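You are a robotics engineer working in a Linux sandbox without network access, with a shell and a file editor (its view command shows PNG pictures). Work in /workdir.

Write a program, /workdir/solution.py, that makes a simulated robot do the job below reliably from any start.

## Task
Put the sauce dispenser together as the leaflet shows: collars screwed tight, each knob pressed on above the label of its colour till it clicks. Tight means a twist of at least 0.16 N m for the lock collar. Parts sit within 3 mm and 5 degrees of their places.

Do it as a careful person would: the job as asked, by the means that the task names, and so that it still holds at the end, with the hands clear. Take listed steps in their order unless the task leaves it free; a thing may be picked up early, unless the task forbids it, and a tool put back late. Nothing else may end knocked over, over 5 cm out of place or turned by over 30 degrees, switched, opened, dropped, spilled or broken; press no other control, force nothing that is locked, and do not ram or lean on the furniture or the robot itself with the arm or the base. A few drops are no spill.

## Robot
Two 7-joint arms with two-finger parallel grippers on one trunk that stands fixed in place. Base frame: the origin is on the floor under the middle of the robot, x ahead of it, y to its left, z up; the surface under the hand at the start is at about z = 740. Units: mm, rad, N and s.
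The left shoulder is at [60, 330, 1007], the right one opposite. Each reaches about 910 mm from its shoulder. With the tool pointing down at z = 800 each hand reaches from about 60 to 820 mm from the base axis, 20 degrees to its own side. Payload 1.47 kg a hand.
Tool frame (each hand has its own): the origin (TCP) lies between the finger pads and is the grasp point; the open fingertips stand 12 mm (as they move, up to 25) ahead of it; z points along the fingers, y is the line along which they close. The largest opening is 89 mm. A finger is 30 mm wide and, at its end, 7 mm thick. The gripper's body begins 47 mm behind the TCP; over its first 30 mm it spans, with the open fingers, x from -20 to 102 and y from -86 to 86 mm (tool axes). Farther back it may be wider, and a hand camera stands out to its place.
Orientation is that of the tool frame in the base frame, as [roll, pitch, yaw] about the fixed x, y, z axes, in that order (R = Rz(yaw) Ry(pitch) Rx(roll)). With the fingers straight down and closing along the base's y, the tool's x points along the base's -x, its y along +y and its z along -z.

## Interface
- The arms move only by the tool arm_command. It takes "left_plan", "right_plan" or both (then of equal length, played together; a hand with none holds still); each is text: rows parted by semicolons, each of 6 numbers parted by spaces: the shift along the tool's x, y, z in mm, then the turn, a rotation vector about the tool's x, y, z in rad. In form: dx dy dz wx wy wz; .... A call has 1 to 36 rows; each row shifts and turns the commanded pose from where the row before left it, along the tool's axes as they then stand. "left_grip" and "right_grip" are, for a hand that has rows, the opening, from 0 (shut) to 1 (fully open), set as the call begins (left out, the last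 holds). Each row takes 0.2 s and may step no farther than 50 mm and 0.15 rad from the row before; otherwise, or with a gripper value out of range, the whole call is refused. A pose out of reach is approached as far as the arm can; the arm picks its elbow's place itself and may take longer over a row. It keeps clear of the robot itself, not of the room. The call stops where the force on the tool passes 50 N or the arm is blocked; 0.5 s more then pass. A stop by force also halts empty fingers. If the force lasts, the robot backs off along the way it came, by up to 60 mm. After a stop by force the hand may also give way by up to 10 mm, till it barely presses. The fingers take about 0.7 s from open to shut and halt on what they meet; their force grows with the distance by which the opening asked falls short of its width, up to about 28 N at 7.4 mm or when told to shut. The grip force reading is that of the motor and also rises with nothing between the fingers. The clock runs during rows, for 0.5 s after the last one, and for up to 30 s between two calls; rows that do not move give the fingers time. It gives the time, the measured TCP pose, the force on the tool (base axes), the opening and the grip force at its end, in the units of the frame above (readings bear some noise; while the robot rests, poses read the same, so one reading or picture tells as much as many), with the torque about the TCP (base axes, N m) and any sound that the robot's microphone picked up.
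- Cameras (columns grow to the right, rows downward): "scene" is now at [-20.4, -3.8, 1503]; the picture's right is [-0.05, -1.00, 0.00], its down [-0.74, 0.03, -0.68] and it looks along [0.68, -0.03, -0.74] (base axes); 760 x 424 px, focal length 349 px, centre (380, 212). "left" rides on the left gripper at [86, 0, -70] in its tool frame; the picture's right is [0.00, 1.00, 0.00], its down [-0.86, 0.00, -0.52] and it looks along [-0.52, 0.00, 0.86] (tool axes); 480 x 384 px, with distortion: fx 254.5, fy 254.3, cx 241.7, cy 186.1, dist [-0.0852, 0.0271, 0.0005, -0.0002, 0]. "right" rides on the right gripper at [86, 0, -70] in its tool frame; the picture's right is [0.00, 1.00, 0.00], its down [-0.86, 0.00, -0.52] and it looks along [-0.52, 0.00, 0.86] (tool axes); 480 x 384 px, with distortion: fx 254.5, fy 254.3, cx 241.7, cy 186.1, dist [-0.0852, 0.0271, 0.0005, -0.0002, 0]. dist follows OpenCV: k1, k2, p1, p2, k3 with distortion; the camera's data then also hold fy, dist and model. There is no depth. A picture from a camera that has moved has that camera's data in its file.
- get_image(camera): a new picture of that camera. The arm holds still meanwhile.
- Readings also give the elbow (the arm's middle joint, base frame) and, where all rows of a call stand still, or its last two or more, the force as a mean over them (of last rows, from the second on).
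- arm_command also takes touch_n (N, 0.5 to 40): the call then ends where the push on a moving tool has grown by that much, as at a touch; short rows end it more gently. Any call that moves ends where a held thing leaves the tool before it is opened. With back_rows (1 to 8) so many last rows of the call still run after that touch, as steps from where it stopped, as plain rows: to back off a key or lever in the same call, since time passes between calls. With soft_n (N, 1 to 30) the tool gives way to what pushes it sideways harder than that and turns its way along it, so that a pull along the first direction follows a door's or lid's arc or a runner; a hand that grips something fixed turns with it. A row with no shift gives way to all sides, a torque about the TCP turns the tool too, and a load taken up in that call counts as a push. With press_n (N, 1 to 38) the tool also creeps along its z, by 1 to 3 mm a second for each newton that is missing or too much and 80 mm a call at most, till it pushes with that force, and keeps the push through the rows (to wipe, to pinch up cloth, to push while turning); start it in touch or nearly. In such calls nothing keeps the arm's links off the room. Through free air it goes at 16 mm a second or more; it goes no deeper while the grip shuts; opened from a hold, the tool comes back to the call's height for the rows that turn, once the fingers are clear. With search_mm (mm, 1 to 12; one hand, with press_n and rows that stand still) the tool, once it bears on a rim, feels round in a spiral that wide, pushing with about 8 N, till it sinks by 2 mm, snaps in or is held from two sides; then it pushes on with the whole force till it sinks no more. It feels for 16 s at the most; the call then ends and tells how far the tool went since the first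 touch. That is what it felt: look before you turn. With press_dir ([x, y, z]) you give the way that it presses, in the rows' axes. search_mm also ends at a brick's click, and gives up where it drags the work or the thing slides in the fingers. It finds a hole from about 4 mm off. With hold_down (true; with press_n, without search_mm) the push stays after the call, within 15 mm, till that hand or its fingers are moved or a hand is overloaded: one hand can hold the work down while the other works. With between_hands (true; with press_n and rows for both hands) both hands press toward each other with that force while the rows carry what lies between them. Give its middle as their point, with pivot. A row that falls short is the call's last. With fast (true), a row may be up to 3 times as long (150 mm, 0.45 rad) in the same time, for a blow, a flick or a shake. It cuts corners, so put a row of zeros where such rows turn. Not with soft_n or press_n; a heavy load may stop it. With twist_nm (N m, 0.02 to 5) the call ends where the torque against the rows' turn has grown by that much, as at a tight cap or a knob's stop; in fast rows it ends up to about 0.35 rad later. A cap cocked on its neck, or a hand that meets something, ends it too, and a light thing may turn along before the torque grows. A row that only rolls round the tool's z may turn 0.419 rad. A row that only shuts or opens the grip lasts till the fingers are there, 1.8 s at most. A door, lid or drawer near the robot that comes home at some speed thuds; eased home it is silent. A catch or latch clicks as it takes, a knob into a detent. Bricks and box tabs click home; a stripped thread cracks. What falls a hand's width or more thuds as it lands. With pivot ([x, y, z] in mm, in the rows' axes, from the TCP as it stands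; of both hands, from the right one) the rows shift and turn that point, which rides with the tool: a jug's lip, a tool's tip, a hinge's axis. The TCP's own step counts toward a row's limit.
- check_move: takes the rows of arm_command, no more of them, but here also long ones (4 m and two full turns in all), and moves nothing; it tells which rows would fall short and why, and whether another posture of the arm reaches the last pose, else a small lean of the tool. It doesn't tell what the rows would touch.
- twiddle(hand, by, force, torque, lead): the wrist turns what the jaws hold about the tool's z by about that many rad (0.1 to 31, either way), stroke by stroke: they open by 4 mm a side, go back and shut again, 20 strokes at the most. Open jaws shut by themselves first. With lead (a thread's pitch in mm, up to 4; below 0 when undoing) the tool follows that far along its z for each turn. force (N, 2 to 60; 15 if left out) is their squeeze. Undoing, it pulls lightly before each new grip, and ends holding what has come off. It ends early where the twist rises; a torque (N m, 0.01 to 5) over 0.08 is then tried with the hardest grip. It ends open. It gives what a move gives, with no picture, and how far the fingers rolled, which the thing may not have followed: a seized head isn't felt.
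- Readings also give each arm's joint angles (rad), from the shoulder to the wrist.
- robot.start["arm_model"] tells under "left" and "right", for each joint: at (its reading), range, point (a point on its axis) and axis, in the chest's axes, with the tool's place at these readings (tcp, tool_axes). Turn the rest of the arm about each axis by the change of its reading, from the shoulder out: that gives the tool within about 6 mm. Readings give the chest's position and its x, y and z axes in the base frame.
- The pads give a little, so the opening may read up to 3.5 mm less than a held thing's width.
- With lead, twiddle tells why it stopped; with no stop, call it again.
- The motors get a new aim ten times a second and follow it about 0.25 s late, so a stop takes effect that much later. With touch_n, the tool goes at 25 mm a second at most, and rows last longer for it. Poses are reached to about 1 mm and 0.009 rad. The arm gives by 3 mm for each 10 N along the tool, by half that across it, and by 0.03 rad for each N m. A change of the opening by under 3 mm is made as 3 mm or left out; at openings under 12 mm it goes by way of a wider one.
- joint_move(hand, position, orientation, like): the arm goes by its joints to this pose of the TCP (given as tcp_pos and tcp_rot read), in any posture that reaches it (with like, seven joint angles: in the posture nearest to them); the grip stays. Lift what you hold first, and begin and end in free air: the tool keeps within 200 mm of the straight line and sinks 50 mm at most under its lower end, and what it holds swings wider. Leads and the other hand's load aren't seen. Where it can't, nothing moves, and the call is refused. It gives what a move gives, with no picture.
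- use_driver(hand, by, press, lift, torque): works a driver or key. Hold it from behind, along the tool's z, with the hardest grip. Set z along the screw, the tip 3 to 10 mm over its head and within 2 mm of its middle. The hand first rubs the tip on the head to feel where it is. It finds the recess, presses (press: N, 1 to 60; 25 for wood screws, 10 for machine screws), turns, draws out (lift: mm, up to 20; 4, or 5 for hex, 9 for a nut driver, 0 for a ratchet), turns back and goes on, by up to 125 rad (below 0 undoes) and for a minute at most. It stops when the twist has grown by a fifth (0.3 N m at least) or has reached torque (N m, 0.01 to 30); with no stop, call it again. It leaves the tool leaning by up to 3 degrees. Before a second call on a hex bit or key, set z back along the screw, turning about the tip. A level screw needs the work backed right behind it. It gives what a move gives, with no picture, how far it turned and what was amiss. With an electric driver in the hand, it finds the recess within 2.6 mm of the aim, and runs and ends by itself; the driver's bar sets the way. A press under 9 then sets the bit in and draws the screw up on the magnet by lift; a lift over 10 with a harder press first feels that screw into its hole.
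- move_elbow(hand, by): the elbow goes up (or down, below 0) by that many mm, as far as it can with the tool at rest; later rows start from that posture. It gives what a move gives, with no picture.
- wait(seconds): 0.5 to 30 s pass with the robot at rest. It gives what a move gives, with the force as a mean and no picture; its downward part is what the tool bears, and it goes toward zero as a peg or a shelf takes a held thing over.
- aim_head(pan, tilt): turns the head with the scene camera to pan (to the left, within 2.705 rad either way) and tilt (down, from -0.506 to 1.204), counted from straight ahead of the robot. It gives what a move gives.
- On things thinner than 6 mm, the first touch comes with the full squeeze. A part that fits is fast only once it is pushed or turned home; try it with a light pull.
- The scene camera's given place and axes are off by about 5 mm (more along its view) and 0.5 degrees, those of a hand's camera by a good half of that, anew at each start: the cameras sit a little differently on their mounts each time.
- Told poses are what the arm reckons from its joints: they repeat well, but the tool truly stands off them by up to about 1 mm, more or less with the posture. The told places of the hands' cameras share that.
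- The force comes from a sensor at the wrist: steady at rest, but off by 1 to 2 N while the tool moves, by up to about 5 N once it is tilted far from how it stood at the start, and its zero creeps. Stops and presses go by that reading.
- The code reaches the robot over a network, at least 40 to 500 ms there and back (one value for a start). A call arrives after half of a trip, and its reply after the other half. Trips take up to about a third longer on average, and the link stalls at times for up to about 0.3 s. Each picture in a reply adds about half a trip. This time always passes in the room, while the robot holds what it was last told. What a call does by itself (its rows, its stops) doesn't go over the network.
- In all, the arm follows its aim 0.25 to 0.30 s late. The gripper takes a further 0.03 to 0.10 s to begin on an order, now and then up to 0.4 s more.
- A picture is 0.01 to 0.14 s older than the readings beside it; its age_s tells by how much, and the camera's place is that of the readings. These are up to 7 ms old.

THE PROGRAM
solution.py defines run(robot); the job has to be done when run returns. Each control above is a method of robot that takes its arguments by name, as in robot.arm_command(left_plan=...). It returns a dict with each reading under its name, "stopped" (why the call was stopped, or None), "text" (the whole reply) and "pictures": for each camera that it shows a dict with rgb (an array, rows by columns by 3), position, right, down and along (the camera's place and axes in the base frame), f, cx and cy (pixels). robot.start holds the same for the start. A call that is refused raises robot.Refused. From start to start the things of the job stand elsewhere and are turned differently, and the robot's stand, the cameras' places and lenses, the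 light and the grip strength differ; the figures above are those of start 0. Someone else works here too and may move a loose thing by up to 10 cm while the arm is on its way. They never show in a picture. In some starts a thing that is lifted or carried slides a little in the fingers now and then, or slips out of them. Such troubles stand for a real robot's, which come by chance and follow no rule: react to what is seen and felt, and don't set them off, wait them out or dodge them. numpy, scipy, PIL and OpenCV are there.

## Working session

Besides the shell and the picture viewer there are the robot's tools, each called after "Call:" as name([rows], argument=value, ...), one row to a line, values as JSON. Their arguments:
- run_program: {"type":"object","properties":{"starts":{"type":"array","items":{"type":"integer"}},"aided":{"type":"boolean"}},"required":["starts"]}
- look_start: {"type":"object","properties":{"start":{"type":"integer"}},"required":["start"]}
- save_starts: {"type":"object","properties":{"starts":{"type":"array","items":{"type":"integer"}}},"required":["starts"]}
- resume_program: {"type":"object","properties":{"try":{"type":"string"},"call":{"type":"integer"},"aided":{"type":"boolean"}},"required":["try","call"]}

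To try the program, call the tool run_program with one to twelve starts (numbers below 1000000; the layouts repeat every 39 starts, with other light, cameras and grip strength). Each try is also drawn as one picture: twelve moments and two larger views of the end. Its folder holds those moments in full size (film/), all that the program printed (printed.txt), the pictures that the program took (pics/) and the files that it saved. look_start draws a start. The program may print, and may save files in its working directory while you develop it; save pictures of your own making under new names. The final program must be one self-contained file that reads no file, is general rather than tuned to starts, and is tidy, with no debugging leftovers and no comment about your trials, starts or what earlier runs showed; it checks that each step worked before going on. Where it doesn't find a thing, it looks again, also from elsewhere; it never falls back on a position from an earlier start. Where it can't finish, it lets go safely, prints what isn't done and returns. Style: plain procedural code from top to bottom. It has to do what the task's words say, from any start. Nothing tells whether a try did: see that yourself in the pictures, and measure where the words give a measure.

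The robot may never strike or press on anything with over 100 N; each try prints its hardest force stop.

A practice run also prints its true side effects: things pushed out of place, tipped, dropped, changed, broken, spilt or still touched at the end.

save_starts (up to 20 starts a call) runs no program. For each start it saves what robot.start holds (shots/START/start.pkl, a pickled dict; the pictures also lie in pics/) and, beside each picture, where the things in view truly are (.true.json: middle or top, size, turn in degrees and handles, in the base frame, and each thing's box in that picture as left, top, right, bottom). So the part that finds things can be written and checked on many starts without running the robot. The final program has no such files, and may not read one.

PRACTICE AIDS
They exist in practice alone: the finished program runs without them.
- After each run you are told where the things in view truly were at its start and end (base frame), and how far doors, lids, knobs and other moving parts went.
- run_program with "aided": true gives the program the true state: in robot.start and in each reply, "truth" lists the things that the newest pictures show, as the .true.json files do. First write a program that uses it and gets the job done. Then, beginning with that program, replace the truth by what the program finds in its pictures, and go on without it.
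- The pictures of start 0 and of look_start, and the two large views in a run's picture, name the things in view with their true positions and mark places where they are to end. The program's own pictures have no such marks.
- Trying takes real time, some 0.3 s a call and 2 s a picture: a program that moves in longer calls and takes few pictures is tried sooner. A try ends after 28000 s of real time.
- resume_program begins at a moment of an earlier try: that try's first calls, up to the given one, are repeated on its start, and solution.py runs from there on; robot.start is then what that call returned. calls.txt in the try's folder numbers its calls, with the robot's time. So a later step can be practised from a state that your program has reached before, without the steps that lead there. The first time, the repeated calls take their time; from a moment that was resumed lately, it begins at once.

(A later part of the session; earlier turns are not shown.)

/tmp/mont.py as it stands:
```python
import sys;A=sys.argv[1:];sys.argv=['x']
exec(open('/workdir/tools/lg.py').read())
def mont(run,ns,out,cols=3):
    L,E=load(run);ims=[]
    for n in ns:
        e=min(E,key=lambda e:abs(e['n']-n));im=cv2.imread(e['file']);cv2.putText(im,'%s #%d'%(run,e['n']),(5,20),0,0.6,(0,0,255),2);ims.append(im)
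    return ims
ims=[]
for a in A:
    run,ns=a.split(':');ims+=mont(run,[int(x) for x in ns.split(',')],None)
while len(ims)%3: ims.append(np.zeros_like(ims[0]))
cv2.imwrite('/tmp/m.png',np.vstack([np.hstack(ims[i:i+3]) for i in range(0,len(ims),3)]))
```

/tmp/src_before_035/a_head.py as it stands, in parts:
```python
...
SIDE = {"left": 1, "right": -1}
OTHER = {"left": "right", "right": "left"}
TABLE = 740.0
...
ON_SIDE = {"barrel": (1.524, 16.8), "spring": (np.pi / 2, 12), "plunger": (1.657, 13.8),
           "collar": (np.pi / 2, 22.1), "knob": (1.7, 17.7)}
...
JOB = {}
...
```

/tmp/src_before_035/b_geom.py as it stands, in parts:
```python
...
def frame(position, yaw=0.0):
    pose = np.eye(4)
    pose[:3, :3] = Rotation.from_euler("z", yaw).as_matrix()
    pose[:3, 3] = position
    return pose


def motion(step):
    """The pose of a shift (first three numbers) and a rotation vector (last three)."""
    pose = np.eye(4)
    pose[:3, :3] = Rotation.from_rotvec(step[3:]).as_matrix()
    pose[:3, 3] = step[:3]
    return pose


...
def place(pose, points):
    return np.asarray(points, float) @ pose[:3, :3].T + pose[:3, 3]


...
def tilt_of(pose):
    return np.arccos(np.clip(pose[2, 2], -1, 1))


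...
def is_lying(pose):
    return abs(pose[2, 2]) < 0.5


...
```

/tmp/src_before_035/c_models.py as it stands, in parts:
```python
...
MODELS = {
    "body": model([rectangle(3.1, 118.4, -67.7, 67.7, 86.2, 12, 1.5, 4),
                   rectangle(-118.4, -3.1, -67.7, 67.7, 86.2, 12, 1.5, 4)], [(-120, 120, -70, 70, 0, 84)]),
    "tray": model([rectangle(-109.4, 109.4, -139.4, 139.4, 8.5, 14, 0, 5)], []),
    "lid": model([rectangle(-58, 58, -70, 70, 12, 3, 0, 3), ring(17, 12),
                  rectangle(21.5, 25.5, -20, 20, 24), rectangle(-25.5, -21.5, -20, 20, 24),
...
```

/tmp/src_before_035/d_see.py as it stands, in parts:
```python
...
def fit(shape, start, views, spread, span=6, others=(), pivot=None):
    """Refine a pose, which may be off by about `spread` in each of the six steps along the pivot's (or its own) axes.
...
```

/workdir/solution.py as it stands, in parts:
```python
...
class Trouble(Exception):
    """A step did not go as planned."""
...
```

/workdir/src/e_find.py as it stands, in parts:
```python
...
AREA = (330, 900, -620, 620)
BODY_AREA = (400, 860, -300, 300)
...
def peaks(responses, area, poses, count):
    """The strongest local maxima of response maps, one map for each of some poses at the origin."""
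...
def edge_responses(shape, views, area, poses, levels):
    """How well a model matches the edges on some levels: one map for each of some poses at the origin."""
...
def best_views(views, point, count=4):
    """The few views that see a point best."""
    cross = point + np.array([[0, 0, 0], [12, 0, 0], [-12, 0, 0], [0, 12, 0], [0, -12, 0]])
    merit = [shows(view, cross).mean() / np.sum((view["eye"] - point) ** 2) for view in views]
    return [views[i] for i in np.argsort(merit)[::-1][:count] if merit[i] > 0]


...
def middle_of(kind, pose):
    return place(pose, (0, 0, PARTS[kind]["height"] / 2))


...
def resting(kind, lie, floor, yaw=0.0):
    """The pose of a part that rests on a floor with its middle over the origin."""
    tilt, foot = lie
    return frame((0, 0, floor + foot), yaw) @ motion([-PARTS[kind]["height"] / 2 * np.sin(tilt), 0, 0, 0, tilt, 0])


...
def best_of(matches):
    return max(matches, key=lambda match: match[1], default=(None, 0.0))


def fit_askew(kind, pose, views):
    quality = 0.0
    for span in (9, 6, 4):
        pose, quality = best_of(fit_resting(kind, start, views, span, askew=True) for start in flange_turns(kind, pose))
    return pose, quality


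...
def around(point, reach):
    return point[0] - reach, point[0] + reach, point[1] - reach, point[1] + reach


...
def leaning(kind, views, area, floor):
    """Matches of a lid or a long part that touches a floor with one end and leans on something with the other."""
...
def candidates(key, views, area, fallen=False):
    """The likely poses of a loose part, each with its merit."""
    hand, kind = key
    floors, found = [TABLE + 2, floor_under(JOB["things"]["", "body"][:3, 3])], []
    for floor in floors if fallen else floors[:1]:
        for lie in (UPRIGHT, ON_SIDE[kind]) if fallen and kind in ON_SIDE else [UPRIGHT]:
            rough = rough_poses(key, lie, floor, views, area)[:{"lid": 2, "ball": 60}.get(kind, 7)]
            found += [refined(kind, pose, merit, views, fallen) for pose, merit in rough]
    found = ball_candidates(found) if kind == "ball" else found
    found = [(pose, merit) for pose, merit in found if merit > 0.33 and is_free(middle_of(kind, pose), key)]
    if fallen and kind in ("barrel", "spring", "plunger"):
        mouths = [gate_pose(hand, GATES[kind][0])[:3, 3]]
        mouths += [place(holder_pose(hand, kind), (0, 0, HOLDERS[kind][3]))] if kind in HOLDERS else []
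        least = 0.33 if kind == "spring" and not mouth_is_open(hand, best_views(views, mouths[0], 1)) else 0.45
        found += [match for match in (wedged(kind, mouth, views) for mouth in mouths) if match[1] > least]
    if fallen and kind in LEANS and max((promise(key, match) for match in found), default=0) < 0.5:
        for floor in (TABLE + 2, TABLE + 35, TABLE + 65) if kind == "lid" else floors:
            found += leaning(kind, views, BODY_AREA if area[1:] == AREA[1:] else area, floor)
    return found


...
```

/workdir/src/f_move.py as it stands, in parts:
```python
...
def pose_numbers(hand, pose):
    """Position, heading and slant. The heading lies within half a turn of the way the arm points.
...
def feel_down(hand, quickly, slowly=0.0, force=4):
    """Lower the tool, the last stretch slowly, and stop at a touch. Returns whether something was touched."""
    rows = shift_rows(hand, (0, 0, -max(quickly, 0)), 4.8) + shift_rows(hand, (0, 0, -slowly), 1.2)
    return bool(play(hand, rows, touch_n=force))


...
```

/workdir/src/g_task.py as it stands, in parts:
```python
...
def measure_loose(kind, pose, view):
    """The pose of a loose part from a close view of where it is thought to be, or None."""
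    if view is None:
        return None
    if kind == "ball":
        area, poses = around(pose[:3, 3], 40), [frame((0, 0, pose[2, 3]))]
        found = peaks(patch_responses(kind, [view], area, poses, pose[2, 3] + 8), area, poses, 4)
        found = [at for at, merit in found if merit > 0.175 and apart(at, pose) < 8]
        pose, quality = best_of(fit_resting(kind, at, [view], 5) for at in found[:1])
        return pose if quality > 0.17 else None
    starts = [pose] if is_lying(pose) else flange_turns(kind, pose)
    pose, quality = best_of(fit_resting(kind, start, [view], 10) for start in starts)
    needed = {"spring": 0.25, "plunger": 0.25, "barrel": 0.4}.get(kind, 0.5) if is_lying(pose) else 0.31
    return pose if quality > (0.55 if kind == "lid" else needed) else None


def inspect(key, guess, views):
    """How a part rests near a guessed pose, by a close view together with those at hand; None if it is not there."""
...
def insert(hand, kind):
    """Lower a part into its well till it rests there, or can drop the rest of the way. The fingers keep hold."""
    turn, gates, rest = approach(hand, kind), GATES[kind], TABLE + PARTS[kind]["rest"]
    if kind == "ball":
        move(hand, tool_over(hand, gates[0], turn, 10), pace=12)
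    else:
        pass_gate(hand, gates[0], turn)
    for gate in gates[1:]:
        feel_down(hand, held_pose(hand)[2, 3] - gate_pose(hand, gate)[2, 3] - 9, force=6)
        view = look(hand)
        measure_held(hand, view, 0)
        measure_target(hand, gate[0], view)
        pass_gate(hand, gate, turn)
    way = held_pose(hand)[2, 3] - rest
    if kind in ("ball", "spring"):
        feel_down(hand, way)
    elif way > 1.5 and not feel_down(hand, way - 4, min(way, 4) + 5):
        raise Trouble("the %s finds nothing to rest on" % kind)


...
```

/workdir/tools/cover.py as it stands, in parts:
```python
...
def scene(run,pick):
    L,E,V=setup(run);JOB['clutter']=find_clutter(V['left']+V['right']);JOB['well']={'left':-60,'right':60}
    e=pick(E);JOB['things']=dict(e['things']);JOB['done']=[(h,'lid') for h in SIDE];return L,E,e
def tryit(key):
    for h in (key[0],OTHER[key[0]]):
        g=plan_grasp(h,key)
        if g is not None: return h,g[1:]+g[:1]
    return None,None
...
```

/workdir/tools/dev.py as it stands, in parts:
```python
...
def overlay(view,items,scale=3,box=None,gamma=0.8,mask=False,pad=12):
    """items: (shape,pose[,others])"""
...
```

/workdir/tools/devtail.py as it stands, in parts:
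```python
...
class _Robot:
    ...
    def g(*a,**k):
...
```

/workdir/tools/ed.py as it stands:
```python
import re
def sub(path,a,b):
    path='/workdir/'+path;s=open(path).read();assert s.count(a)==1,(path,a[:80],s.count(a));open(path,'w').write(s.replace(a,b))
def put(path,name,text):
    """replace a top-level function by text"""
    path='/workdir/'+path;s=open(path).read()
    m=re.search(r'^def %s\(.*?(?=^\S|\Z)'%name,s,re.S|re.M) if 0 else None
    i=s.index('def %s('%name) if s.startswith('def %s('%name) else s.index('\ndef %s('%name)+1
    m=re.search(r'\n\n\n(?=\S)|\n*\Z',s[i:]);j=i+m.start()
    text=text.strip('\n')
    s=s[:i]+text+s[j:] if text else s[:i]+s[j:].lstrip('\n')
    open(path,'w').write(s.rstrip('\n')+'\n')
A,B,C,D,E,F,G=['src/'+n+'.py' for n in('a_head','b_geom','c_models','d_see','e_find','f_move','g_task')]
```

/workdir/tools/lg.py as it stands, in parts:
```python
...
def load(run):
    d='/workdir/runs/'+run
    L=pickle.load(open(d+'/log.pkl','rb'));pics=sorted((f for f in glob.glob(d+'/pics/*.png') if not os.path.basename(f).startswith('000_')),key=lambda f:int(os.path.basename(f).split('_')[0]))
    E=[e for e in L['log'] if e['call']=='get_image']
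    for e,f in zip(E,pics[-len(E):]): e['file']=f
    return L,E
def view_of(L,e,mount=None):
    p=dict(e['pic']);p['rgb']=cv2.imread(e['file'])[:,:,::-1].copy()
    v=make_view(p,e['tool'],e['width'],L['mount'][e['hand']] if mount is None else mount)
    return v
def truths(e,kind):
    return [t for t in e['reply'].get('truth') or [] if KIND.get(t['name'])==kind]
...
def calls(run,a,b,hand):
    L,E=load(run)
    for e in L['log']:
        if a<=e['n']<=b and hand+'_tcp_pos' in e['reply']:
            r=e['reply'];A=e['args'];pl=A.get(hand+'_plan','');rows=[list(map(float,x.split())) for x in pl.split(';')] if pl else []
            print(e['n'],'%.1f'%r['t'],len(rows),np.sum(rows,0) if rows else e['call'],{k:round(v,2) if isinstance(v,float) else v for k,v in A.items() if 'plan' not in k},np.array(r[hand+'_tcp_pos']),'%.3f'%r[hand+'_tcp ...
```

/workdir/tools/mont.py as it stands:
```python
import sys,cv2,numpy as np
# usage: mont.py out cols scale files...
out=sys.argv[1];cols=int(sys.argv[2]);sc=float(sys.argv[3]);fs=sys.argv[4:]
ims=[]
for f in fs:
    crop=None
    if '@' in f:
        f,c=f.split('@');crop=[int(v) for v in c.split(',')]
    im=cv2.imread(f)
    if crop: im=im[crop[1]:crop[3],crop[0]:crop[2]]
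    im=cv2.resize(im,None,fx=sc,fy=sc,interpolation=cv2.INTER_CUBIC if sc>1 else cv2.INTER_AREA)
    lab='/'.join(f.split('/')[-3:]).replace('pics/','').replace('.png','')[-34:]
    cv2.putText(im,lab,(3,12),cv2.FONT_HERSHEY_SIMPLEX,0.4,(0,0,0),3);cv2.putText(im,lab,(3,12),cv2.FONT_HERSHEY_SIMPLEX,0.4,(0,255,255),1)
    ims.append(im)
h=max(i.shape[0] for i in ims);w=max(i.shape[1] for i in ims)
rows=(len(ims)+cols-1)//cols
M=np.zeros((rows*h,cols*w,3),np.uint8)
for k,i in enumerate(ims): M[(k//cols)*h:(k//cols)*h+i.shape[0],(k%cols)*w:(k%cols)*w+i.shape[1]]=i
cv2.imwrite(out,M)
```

```bash
cd /workdir; grep -c "nothing to rest" runs/0[23]*/log.txt | grep -v ':0'; python3 - <<'EOF'
import sys;sys.argv=['x'];exec(open('tools/lg.py').read())
calls('035_start184',564,570,'left');calls('035_start173',541,547,'left')
for run,k in (('035_start165','barrel'),('035_start181','lid')):
    L,E=load(run)
    print([(e['n'],e['hand'],[(t['centre'],t.get('tilt'),t.get('yaw')) for t in truths(e,k)]) for e in E if e['n']>112][-3:])
EOF
python3 /tmp/mont.py 035_start165:130,133,137,139,141,150 035_start181:114,139,142
```

```text
runs/025_start5/log.txt:5
runs/035_start173/log.txt:1
runs/035_start184/log.txt:1
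565 937.1 4 [-0.99 -0.7  30.28  0.01  0.    0.  ] {} [531.3 -97.  955.2] -0.628 F [0.3 0.  0.3] T-0.02 w 35.5  
566 938.0 1 [-0.05  0.94  0.49  0.    0.    0.  ] {} [531.1 -97.4 954.8] -0.630 F [ 0.3  0.2 -0.3] T-0.01 w 35.5  
567 938.8 1 [-0.05  0.69  0.49  0.    0.    0.  ] {} [530.  -98.4 953.6] -0.630 F [ 0.2  0.2 -0.1] T-0.01 w 35.5  
568 941.3 9 [ 0.02  0.09 10.69  0.    0.    0.  ] {'touch_n': 4} [529.8 -98.8 943. ] -0.630 F [ 0.3  0.2 -0.2] T-0.01 w 35.5  
569 943.1 6 [0.01 0.05 6.59 0.   0.   0.  ] {'touch_n': 4} [530.3 -98.7 936.6] -0.630 F [ 0.4  0.2 -0.3] T0.00 w 35.5  
542 911.5 4 [ 0.5  -0.24 27.7  -0.    0.   -0.  ] {} [592.3 -59.7 954.7] -0.571 F [ 0.  -0.6  0.9] T0.00 w 35.6  
543 914.2 10 [-0.06 -0.02 11.4   0.    0.    0.  ] {'touch_n': 4} [593.  -59.9 943.7] -0.569 F [-0.1 -0.4  1. ] T0.00 w 35.6  
544 916.0 6 [-0.03 -0.01  6.9   0.    0.    0.  ] {'touch_n': 4} [593.3 -60.1 940.2] -0.571 F [-0.5  0.   4.9] T0.00 w 35.6  
547 920.5 17 [ -98.5  -161.95  132.82    0.     -0.01   -0.2 ] {} [579.2 130.4 912.9] -0.365 F [-0.1 -0.3  1.5] T0.00 w 0.0 stopped in row 13 (left hand): thud
[(205, 'right', [([558.0, 253.0, 790.0], 104, 13.0), ([567.0, -37.0, 812.0], 0, 87.0)]), (207, 'right', [([558.0, 253.0, 790.0], 104, 13.0), ([567.0, -37.0, 812.0], 0, 87.0)]), (212, 'left', [([558.0, 253.0, 790.0], 104, 13.0), ([567.0, -37.0, 812.0], 0, 87.0)])]
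[(192, 'right', [([499.0, 53.0, 854.0], 0, -21.0), ([635.0, -158.0, 801.0], 43, -71.0)]), (195, 'right', [([499.0, 53.0, 854.0], 0, -21.0), ([635.0, -158.0, 801.0], 43, -71.0)]), (200, 'left', [([499.0, 53.0, 854.0], 0, -21.0), ([635.0, -158.0, 801.0], 43, -71.0)])]
```

View /tmp/m.png

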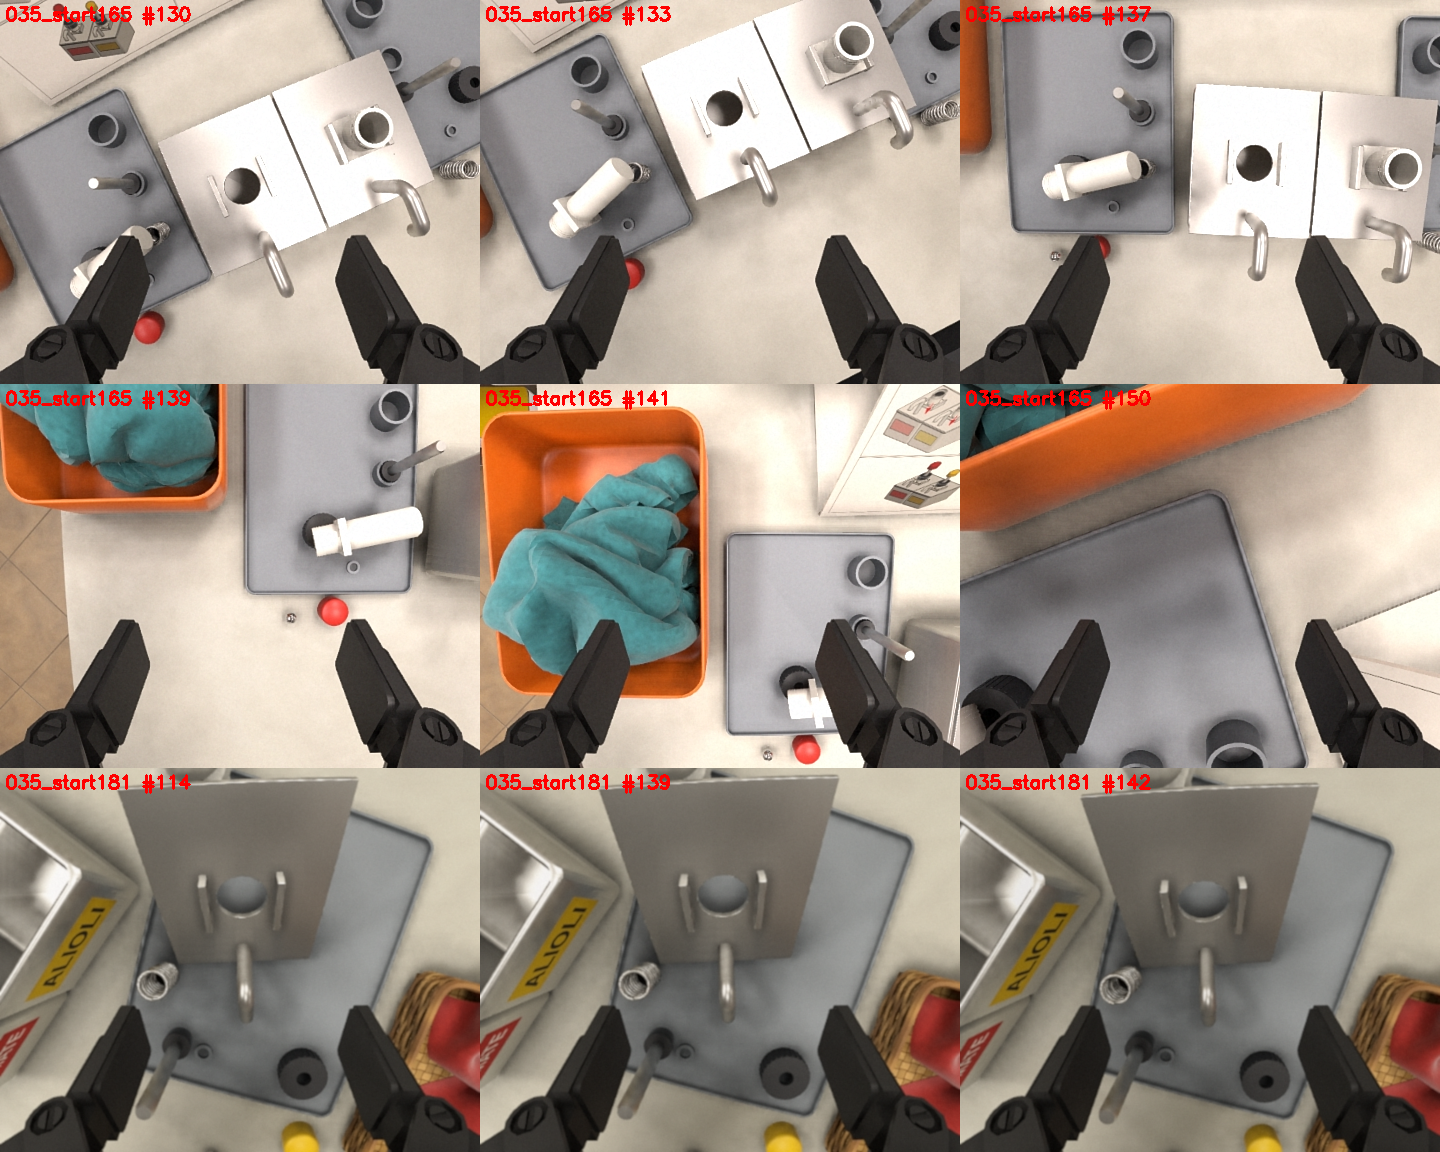

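```bash
cd /workdir; cat > /tmp/e.py <<'EOF'
exec(open('/workdir/tools/ed.py').read())
sub(E,'''        for floor in (TABLE + 2, TABLE + 35, TABLE + 65) if kind == "lid" else floors:
            found += leaning(kind, views, BODY_AREA if area[1:] == AREA[1:] else area, floor)
    return found
''','''        for floor in (TABLE + 2, TABLE + 35, TABLE + 65) if kind == "lid" else floors + [TABLE + 20]:
            found += leaning(kind, views, BODY_AREA if area[1:] == AREA[1:] else area, floor)
    twin = JOB["things"].get((OTHER[hand], kind))
    return [match for match in found if twin is None or np.linalg.norm((match[0] - twin)[:3, 3]) > 12]
''')
sub(G,'''    needed = {"spring": 0.25, "plunger": 0.25, "barrel": 0.4}.get(kind, 0.5) if is_lying(pose) else 0.31
    return pose if quality > (0.55 if kind == "lid" else needed) else None
''','''    needed = {"spring": 0.25, "plunger": 0.25, "barrel": 0.4}.get(kind, 0.5) if is_lying(pose) else 0.31
    if kind == "lid":
        needed = 0.55 if tilt_of(pose) < 0.3 else 0.47
    return pose if quality > needed else None
''')
sub(G,'''    elif way > 1.5 and not feel_down(hand, way - 4, min(way, 4) + 5):
        raise Trouble''','''    elif way > 1.5 and not feel_down(hand, way - 4, min(way, 4) + 5) and kind != "knob":
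        # The plunger under a knob gives way, so no touch need be felt there.
        raise Trouble''')
EOF
python3 /tmp/e.py; grep -n "def is_lying" -A4 src/*.py;grep -n "def is_standing" -A4 src/*.py; cat > /tmp/t.py <<'EOF'
import sys;sys.argv=['x'];exec(open('tools/cover.py').read().split("if __name__=='__main__':\n    if")[0])
def main():
  for run,key,a,b,close in (('035_start165',('left','barrel'),126,148,None),('035_start181',('right','lid'),84,106,114)):
    L,E,e=scene(run,lambda E:[e for e in E if e['n']<=b][-1])
    JOB['done']=[(h,'lid') for h in SIDE if (h,'lid')!=key]
    JOB['sought']={key:[]};JOB['failed_grips']={key:[]};JOB['colour']={'left':'red','right':'yellow'};JOB['things'].pop(key,None)
    V=[view_of(L,x) for x in E if a<=x['n']<=b];t=time.time()
    f=sorted(candidates(key,V,AREA,True),key=lambda m:-m[1])
    for p,m in f[:6]: print('cand',middle_of(key[1],p),round(np.degrees(tilt_of(p))),round(m,3))
    print(time.time()-t)
    p=f[0][0]
    if close:
        p=[x for x,m in f if abs(x[1,3]+150)<40][0]
        v=view_of(L,[e for e in E if e['n']==close][0]);f=candidates(key,V+[v],around(middle_of(key[1],p),110),True);p=measure_loose(key[1],best_of(f)[0],v);print(p is not None and (place(p,(0,-14,32.5)),np.degrees(tilt_of(p))))
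        cv2.imwrite('/tmp/o.png',overlay(v,[(MODELS['lid'],p)],scale=2))
    JOB['things'][key]=p;h,g=tryit(key);print(h,g and (pose_numbers(h,g[0]),g[1:]))
main()
EOF
python3 /tmp/t.py
```

```text
src/b_geom.py:55:def is_lying(pose):
src/b_geom.py-56-    return abs(pose[2, 2]) < 0.5
src/b_geom.py-57-
src/b_geom.py-58-
src/b_geom.py-59-def raised(pose, by):
src/b_geom.py:51:def is_standing(pose):
src/b_geom.py-52-    return tilt_of(pose) < 0.12
src/b_geom.py-53-
src/b_geom.py-54-
src/b_geom.py-55-def is_lying(pose):
cand [738.75 358.96 751.68] 87 0.348
98.58921599388123
left (array([738.78, 347.98, 770.62,  -1.57,  -0.  ,  -0.  ]), (49.8, np.float64(314.9302617952724)))
cand [616.47 199.8  789.19] 64 0.61
cand [601.07 201.01 787.17] 64 0.552
cand [ 644.15 -154.06  809.41] 43 0.493
cand [615.81  25.83 847.34] 1 0.403
173.5160777568817
(array([ 635.49, -157.22,  799.55]), np.float64(43.12559237206071))
right (array([ 598.03, -170.22,  785.94,    0.33,    0.12,   -0.35]), (28.9, np.float64(15.102922170532192)))
```

```bash
cd /workdir; cat > /tmp/t.py <<'EOF'
import sys;sys.argv=['x'];exec(open('tools/cover.py').read().split("if __name__=='__main__':\n    if")[0])
def main():
    run,key,a,b='035_start165',('left','barrel'),126,148
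    L,E,e=scene(run,lambda E:[e for e in E if e['n']<=b][-1])
    JOB['sought']={key:[]};JOB['failed_grips']={key:[]};JOB['colour']={'left':'red','right':'yellow'};JOB['things'].pop(key,None)
    V=[view_of(L,x) for x in E if a<=x['n']<=b]
    c=np.array([558,253,790.]);near=best_views(V,c)
    best=[]
    for yaw in np.radians([95,103,110]):
        p=frame(c,yaw)@motion([0,0,0,0,np.radians(104),0])@frame((0,0,-55))
        best.append(fit_askew('barrel',p,near))
    p,q=best_of(best);print(q,middle_of('barrel',p),np.degrees(tilt_of(p)),place(p,MODELS['barrel']['edges'][:,:3])[:,2].min())
    print([round(fit(MODELS['barrel'],p,[v],[1,1,1,.01,.01,.01],3)[1],2) for v in near])
    ims=[cv2.resize(overlay(v,[(MODELS['barrel'],p)],scale=3),(400,300)) for v in near];cv2.imwrite('/tmp/o.png',np.hstack(ims))
    for floor in (760,):
      for tilt in (1.3,1.85):
        shape=MODELS['barrel'];tipped=motion([0,0,0,0,tilt,0]);h=place(tipped,shape['edges'][:,:3])[:,2]
        poses=[frame((0,0,floor-h.min()),y)@tipped for y in np.arange(0,2*np.pi,0.12)]
        R=edge_responses(shape,V,BODY_AREA,poses,floor+np.arange(6,np.ptp(h),12))
        print(tilt,[(middle_of('barrel',p).round(),round(m,2)) for p,m in peaks(R,BODY_AREA,poses,8)])
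    JOB['things'][key]=p;h,g=tryit(key);print(h,g and (pose_numbers(h,g[0]),g[1:]))
main()
EOF
python3 /tmp/t.py
```

```text
0.6173279113548221 [557.73 254.03 791.02] 105.13729095109083 760.4387909374016
[0.65, 0.8, 0.59, 0.68]
1.3 [(array([527., 217., 791.]), 1.31), (array([576.,  31., 791.]), 1.29), (array([570.,  -7., 791.]), 1.28), (array([739., 189., 791.]), 1.03), (array([603., 229., 791.]), 1.0), (array([582., 117., 791.]), 0.96), (array([823.,  76., 791.]), 0.95), (array([805.,  45., 791.]), 0.95)]
1.85 [(array([567., -59., 791.]), 1.19), (array([573.,  29., 791.]), 1.13), (array([525., 219., 791.]), 0.91), (array([523., 223., 791.]), 0.89), (array([573.,   7., 791.]), 0.87), (array([607., 237., 791.]), 0.87), (array([808., 147., 791.]), 0.86), (array([787., 213., 791.]), 0.85)]
left (array([562.19, 233.75, 810.41,   1.79,  -0.78,  -0.17]), (49.8, np.float64(58.880423035536225)))
```

View /tmp/o.png

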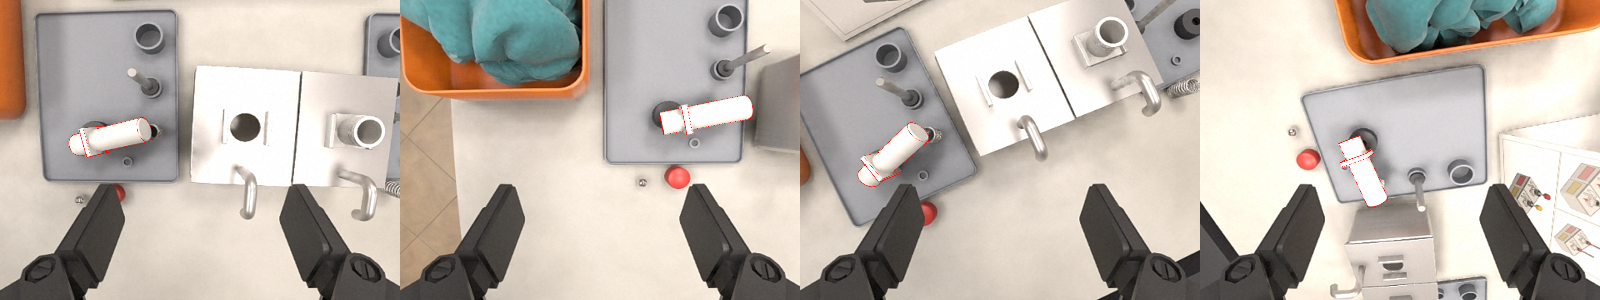

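```bash
cd /workdir; grep -h "SEARCHED" runs/0[23]*/log.txt /dev/null | wc -l; grep "SEARCHED" runs/0[23]*/log.txt | awk '{split($NF,a,"/"); t=a[2]+0; if ((t>15 && t<78) || (t>102 && t<165)) print}' | cut -c1-170; cat > /tmp/t.py <<'EOF'
import sys;sys.argv=['x'];exec(open('tools/cover.py').read().split("if __name__=='__main__':\n    if")[0])
def main():
    run,key,a,b='035_start165',('left','barrel'),126,148
    L,E,e=scene(run,lambda E:[e for e in E if e['n']<=b][-1])
    V=[view_of(L,x) for x in E if a<=x['n']<=b]
    for floor in (742,760,):
      for tilt in (1.3,1.85):
        shape=MODELS['barrel'];tipped=motion([0,0,0,0,tilt,0]);h=place(tipped,shape['edges'][:,:3])[:,2]
        poses=[frame((0,0,floor-h.min()),y)@tipped for y in np.arange(0,2*np.pi,0.12)]
        R=0
        for z in np.arange(6,np.ptp(h),12):
            w=((np.abs(h-h.min()-z)<6.5)*(1+(shape['edges'][:,6]>0)*2)).mean()
            R=R+w*edge_responses(shape,V,BODY_AREA,poses,[floor+z])
        print(floor,tilt,[(middle_of('barrel',p).round(),round(m,2)) for p,m in peaks(R,BODY_AREA,poses,6)])
    for floor in (742,752,762,772):
        poses=[resting('barrel',ON_SIDE['barrel'],floor,y) for y in np.arange(0,2*np.pi,np.pi/24)]
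        R=edge_responses(MODELS['barrel'],V,BODY_AREA,poses,np.add([18,37],floor))
        print(floor,[(middle_of('barrel',p).round(),round(m,2)) for p,m in peaks(R,BODY_AREA,poses,6)])
main()
EOF
python3 /tmp/t.py
```

```text
423
runs/025_start1/log.txt: 589.1 #393 SEARCHED ('left', 'plunger') True [637.5, 186.6, 761.1] err [0.5, 2.6, 1.1] yaw 0.0 tilt 103.8/103
runs/025_start24/log.txt: 219.8 #162 SEARCHED ('left', 'barrel') True [610.9, 118.5, 873.7] err [-0.1, -0.5, -0.3] yaw 4.1 tilt 21.1/21
runs/025_start3/log.txt: 289.7 #175 SEARCHED ('right', 'barrel') True [489.2, -40.1, 871.7] err [0.2, -0.1, -0.3] yaw -0.4 tilt 39.7/40
runs/026_start60/log.txt: 273.7 #183 SEARCHED ('left', 'barrel') True [538.2, -94.1, 872.2] err [-0.8, 0.9, -1.8] yaw 10.1 tilt 38.4/38
runs/027_start55/log.txt: 249.5 #98 SEARCHED ('left', 'lid') True [586.9, 4.5, 821.0] err [-0.1, -1.2, 0.5] yaw -0.0 tilt 49.4/49
runs/027_start59/log.txt: 455.0 #275 SEARCHED ('left', 'spring') True [623.0, -27.6, 878.0] err [1.0, -0.6, -1.0] yaw 0.0 tilt 33.8/46
runs/027_start61/log.txt: 744.8 #446 SEARCHED ('left', 'plunger') True [651.2, 26.1, 857.3] err [0.2, -0.9, -0.7] yaw 0.0 tilt 122.4/122
runs/027_start62/log.txt: 284.9 #132 SEARCHED ('right', 'lid') True [555.4, -81.8, 800.3] err [0.7, -0.1, 0.4] yaw -0.2 tilt 25.9/26
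runs/027_start62/log.txt: 551.9 #283 SEARCHED ('right', 'ball') True [674.7, -151.3, 752.0] err [0.7, -0.3, -0.0] yaw 0.0 tilt 0.0/22
runs/027_start74/log.txt: 891.8 #586 SEARCHED ('right', 'knob') True [700.2, -88.6, 759.4] err [0.2, 0.4, 1.4] yaw 0.0 tilt 154.5/153
runs/029_start120/log.txt: 407.6 #255 SEARCHED ('right', 'ball') True [400.8, -268.5, 748.0] err [0.8, 2.5, -0.0] yaw 0.0 tilt 0.0/64
runs/029_start123/log.txt: 736.0 #473 SEARCHED ('left', 'collar') True [482.7, 291.6, 745.7] err [-2.3, 2.6, -11.3] yaw 0.0 tilt 11.1/151
runs/029_start125/log.txt: 914.3 #533 SEARCHED ('right', 'knob') True [585.0, -9.8, 849.5] err [1.0, -0.8, 0.5] yaw 0.0 tilt 22.6/21
runs/029_start127/log.txt: 415.2 #236 SEARCHED ('left', 'ball') True [564.9, 93.9, 754.1] err [24.9, -129.1, 2.1] yaw 0.0 tilt 0.0/57
runs/029_start127/log.txt: 571.6 #313 SEARCHED ('left', 'ball') True [564.9, 93.6, 754.1] err [24.9, -129.4, 2.1] yaw 0.0 tilt 0.0/58
runs/029_start127/log.txt: 745.0 #399 SEARCHED ('left', 'ball') True [564.7, 94.3, 754.1] err [24.7, -128.7, 2.1] yaw 0.0 tilt 0.0/59
runs/029_start127/log.txt: 808.3 #432 SEARCHED ('left', 'ball') True [561.1, 220.9, 752.0] err [0.1, -1.1, -0.0] yaw 0.0 tilt 0.0/151
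runs/031_start136/log.txt: 476.2 #310 SEARCHED ('left', 'spring') True [528.8, -21.0, 844.7] err [0.8, -1.0, -4.3] yaw 0.0 tilt 90.0/110
runs/031_start139/log.txt: 332.7 #215 SEARCHED ('right', 'ball') True [512.8, -48.6, 748.1] err [-0.2, 1.4, 0.1] yaw 0.0 tilt 0.0/145
runs/031_start143/log.txt: 444.4 #285 SEARCHED ('right', 'spring') True [652.9, -90.8, 883.1] err [-0.1, 0.2, 3.1] yaw 0.0 tilt 24.3/37
runs/032_start148/log.txt: 377.0 #233 SEARCHED ('left', 'ball') True [658.4, 152.4, 752.0] err [0.4, 0.4, 0.0] yaw 0.0 tilt 0.0/108
runs/032_start148/log.txt: 469.9 #282 SEARCHED ('left', 'ball') True [566.1, 194.9, 754.2] err [-91.9, 42.9, 2.2] yaw 0.0 tilt 0.0/108
runs/032_start148/log.txt: 605.9 #359 SEARCHED ('left', 'ball') True [659.1, 152.2, 752.0] err [1.1, 0.2, 0.0] yaw 0.0 tilt 0.0/107
runs/032_start148/log.txt: 656.2 #392 SEARCHED ('left', 'ball') True [565.8, 195.6, 754.2] err [-92.2, 43.6, 2.2] yaw 0.0 tilt 0.0/107
runs/033_start148/log.txt: 370.4 #231 SEARCHED ('left', 'ball') True [733.7, 126.2, 752.0] err [0.7, 0.2, -0.0] yaw 0.0 tilt 0.0/47
runs/033_start157/log.txt:1100.8 #599 SEARCHED ('left', 'knob') True [777.8, 121.4, 765.3] err [-2.2, -2.6, 8.3] yaw 0.0 tilt 41.5/138
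runs/035_start185/log.txt: 849.1 #520 SEARCHED ('left', 'collar') True [538.2, 8.1, 757.5] err [0.2, 0.1, 1.5] yaw 0.0 tilt 155.6/156
742 1.3 [(array([723., 204., 773.]), 0.3), (array([576.,  23., 773.]), 0.3), (array([743., 197., 773.]), 0.29), (array([703., 131., 773.]), 0.29), (array([722., 131., 773.]), 0.28), (array([749., 142., 773.]), 0.28)]
742 1.85 [(array([567., -63., 773.]), 0.31), (array([718., 244., 773.]), 0.28), (array([742., 195., 773.]), 0.28), (array([712., 243., 773.]), 0.27), (array([722., 243., 773.]), 0.27), (array([771., -34., 773.]), 0.27)]
760 1.3 [(array([574.,  31., 791.]), 0.33), (array([570.,  -7., 791.]), 0.32), (array([527., 217., 791.]), 0.3), (array([603., 229., 791.]), 0.28), (array([599., 259., 791.]), 0.27), (array([731., 178., 791.]), 0.27)]
760 1.85 [(array([567., -55., 791.]), 0.34), (array([604., 261., 791.]), 0.27), (array([608., 243., 791.]), 0.26), (array([517., 252., 791.]), 0.26), (array([607., 237., 791.]), 0.26), (array([523., 223., 791.]), 0.26)]
742 [(array([ 714., -124.,  761.]), 0.55), (array([734., 174., 761.]), 0.51), (array([694., 132., 761.]), 0.5), (array([ 736., -128.,  761.]), 0.48), (array([ 670., -122.,  761.]), 0.47), (array([ 514., -164.,  761.]), 0.47)]
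752 [(array([732., 172., 771.]), 0.56), (array([710., 172., 771.]), 0.54), (array([ 714., -122.,  771.]), 0.51), (array([722., 172., 771.]), 0.51), (array([ 736., -120.,  771.]), 0.48), (array([ 668., -114.,  771.]), 0.45)]
762 [(array([558., 256., 781.]), 0.55), (array([706., 172., 781.]), 0.54), (array([606., 226., 781.]), 0.52), (array([732., 172., 781.]), 0.52), (array([600., 252., 781.]), 0.5), (array([ 712., -114.,  781.]), 0.48)]
772 [(array([568., 216., 791.]), 0.6), (array([558., 254., 791.]), 0.59), (array([606., 226., 791.]), 0.58), (array([568., -46., 791.]), 0.52), (array([526., 218., 791.]), 0.49), (array([520., 250., 791.]), 0.48)]
```

```bash
cd /workdir; cat > /tmp/e.py <<'EOF'
exec(open('/workdir/tools/ed.py').read())
sub(E,'''else floors + [TABLE + 20]:''','''else floors:''')
sub(G,'''    elif way > 1.5 and not feel_down(hand, way - 4, min(way, 4) + 5) and kind != "knob":
        # The plunger under a knob gives way, so no touch need be felt there.
        raise Trouble("the %s finds nothing to rest on" % kind)
''','''    elif way > 1.5:
        touched = feel_down(hand, way - 4, min(way, 4) + 5)
        # The plunger under a knob gives way, so a touch may not be felt there.
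        if not touched and kind != "knob":
            raise Trouble("the %s finds nothing to rest on" % kind)
''')
EOF
python3 /tmp/e.py; tools/build.sh final; awk 'length>120' solution.py; python3 -m pyflakes solution.py 2>&1 | head; (python3 tools/fuzz.py 21 100 > /tmp/f1.txt 2>&1 &) ; python3 tools/fuzz.py 25 100 | tail -5; sleep 20; tail -5 /tmp/f1.txt; grep -n -i "truth\|open(\|pickle\|debug\|trial\|start [0-9]" solution.py | grep -v mouth_is_open; cat src/b_geom.py
```

```text
2135 solution.py
python3.13: No module named pyflakes
25 14 387 8 []
26 14 444 12 []
27 14 326 6 []
21 14 449 8 []
22 14 522 13 []


# ---------------------------------------------------------------- geometry

def frame(position, yaw=0.0):
    pose = np.eye(4)
    pose[:3, :3] = Rotation.from_euler("z", yaw).as_matrix()
    pose[:3, 3] = position
    return pose


def motion(step):
    """The pose of a shift (first three numbers) and a rotation vector (last three)."""
    pose = np.eye(4)
    pose[:3, :3] = Rotation.from_rotvec(step[3:]).as_matrix()
    pose[:3, 3] = step[:3]
    return pose


def step_between(a, b):
    change = np.linalg.inv(a) @ b
    return np.r_[change[:3, 3], Rotation.from_matrix(change[:3, :3]).as_rotvec()]


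def place(pose, points):
    return np.asarray(points, float) @ pose[:3, :3].T + pose[:3, 3]


def unit(vectors):
    return vectors / (np.linalg.norm(vectors, axis=-1, keepdims=True) + 1e-9)


def level_distance(a, b):
    """How far points lie apart as seen from above."""
    return np.linalg.norm(np.asarray(a)[..., :2] - np.asarray(b)[..., :2], axis=-1)


def apart(a, b):
    """How far two poses lie apart as seen from above."""
    return level_distance(a[:3, 3], b[:3, 3])


def yaw_of(pose):
    return np.arctan2(pose[1, 0], pose[0, 0])


def tilt_of(pose):
    return np.arccos(np.clip(pose[2, 2], -1, 1))


def is_standing(pose):
    return tilt_of(pose) < 0.12


def is_lying(pose):
    return abs(pose[2, 2]) < 0.5


def raised(pose, by):
    return frame((0, 0, by)) @ pose


def at_height(pose, z):
    return raised(pose, z - pose[2, 3])


def wrap(angle, period=2 * np.pi):
    return (angle + period / 2) % period - period / 2


def distance_to(solids, points):
    """Signed distance to the nearest of some cylinders (r, z0, z1) and boxes (x0, x1, y0, y1, z0, z1)."""
    x, y, z = np.moveaxis(points, -1, 0)
    nearest = np.full(x.shape, 1e3)
    for solid in solids:
        if len(solid) == 3:
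            gaps = [np.hypot(x, y) - solid[0]]
        else:
            gaps = [np.maximum(solid[0] - x, x - solid[1]), np.maximum(solid[2] - y, y - solid[3])]
        gaps = np.array(gaps + [np.maximum(solid[-2] - z, z - solid[-1])])
        outside = np.sqrt((np.maximum(gaps, 0) ** 2).sum(0))
        nearest = np.minimum(nearest, outside + np.minimum(gaps.max(0), 0))
    return nearest


def box_points(box, spacing=1e3):
    """Points all over a box; with no spacing, its corners."""
    axes = [np.linspace(a, b, 1 + int(np.ceil(abs(b - a) / spacing))) for a, b in np.reshape(box, (3, 2))]
    return np.stack(np.meshgrid(*axes), -1).reshape(-1, 3)
```

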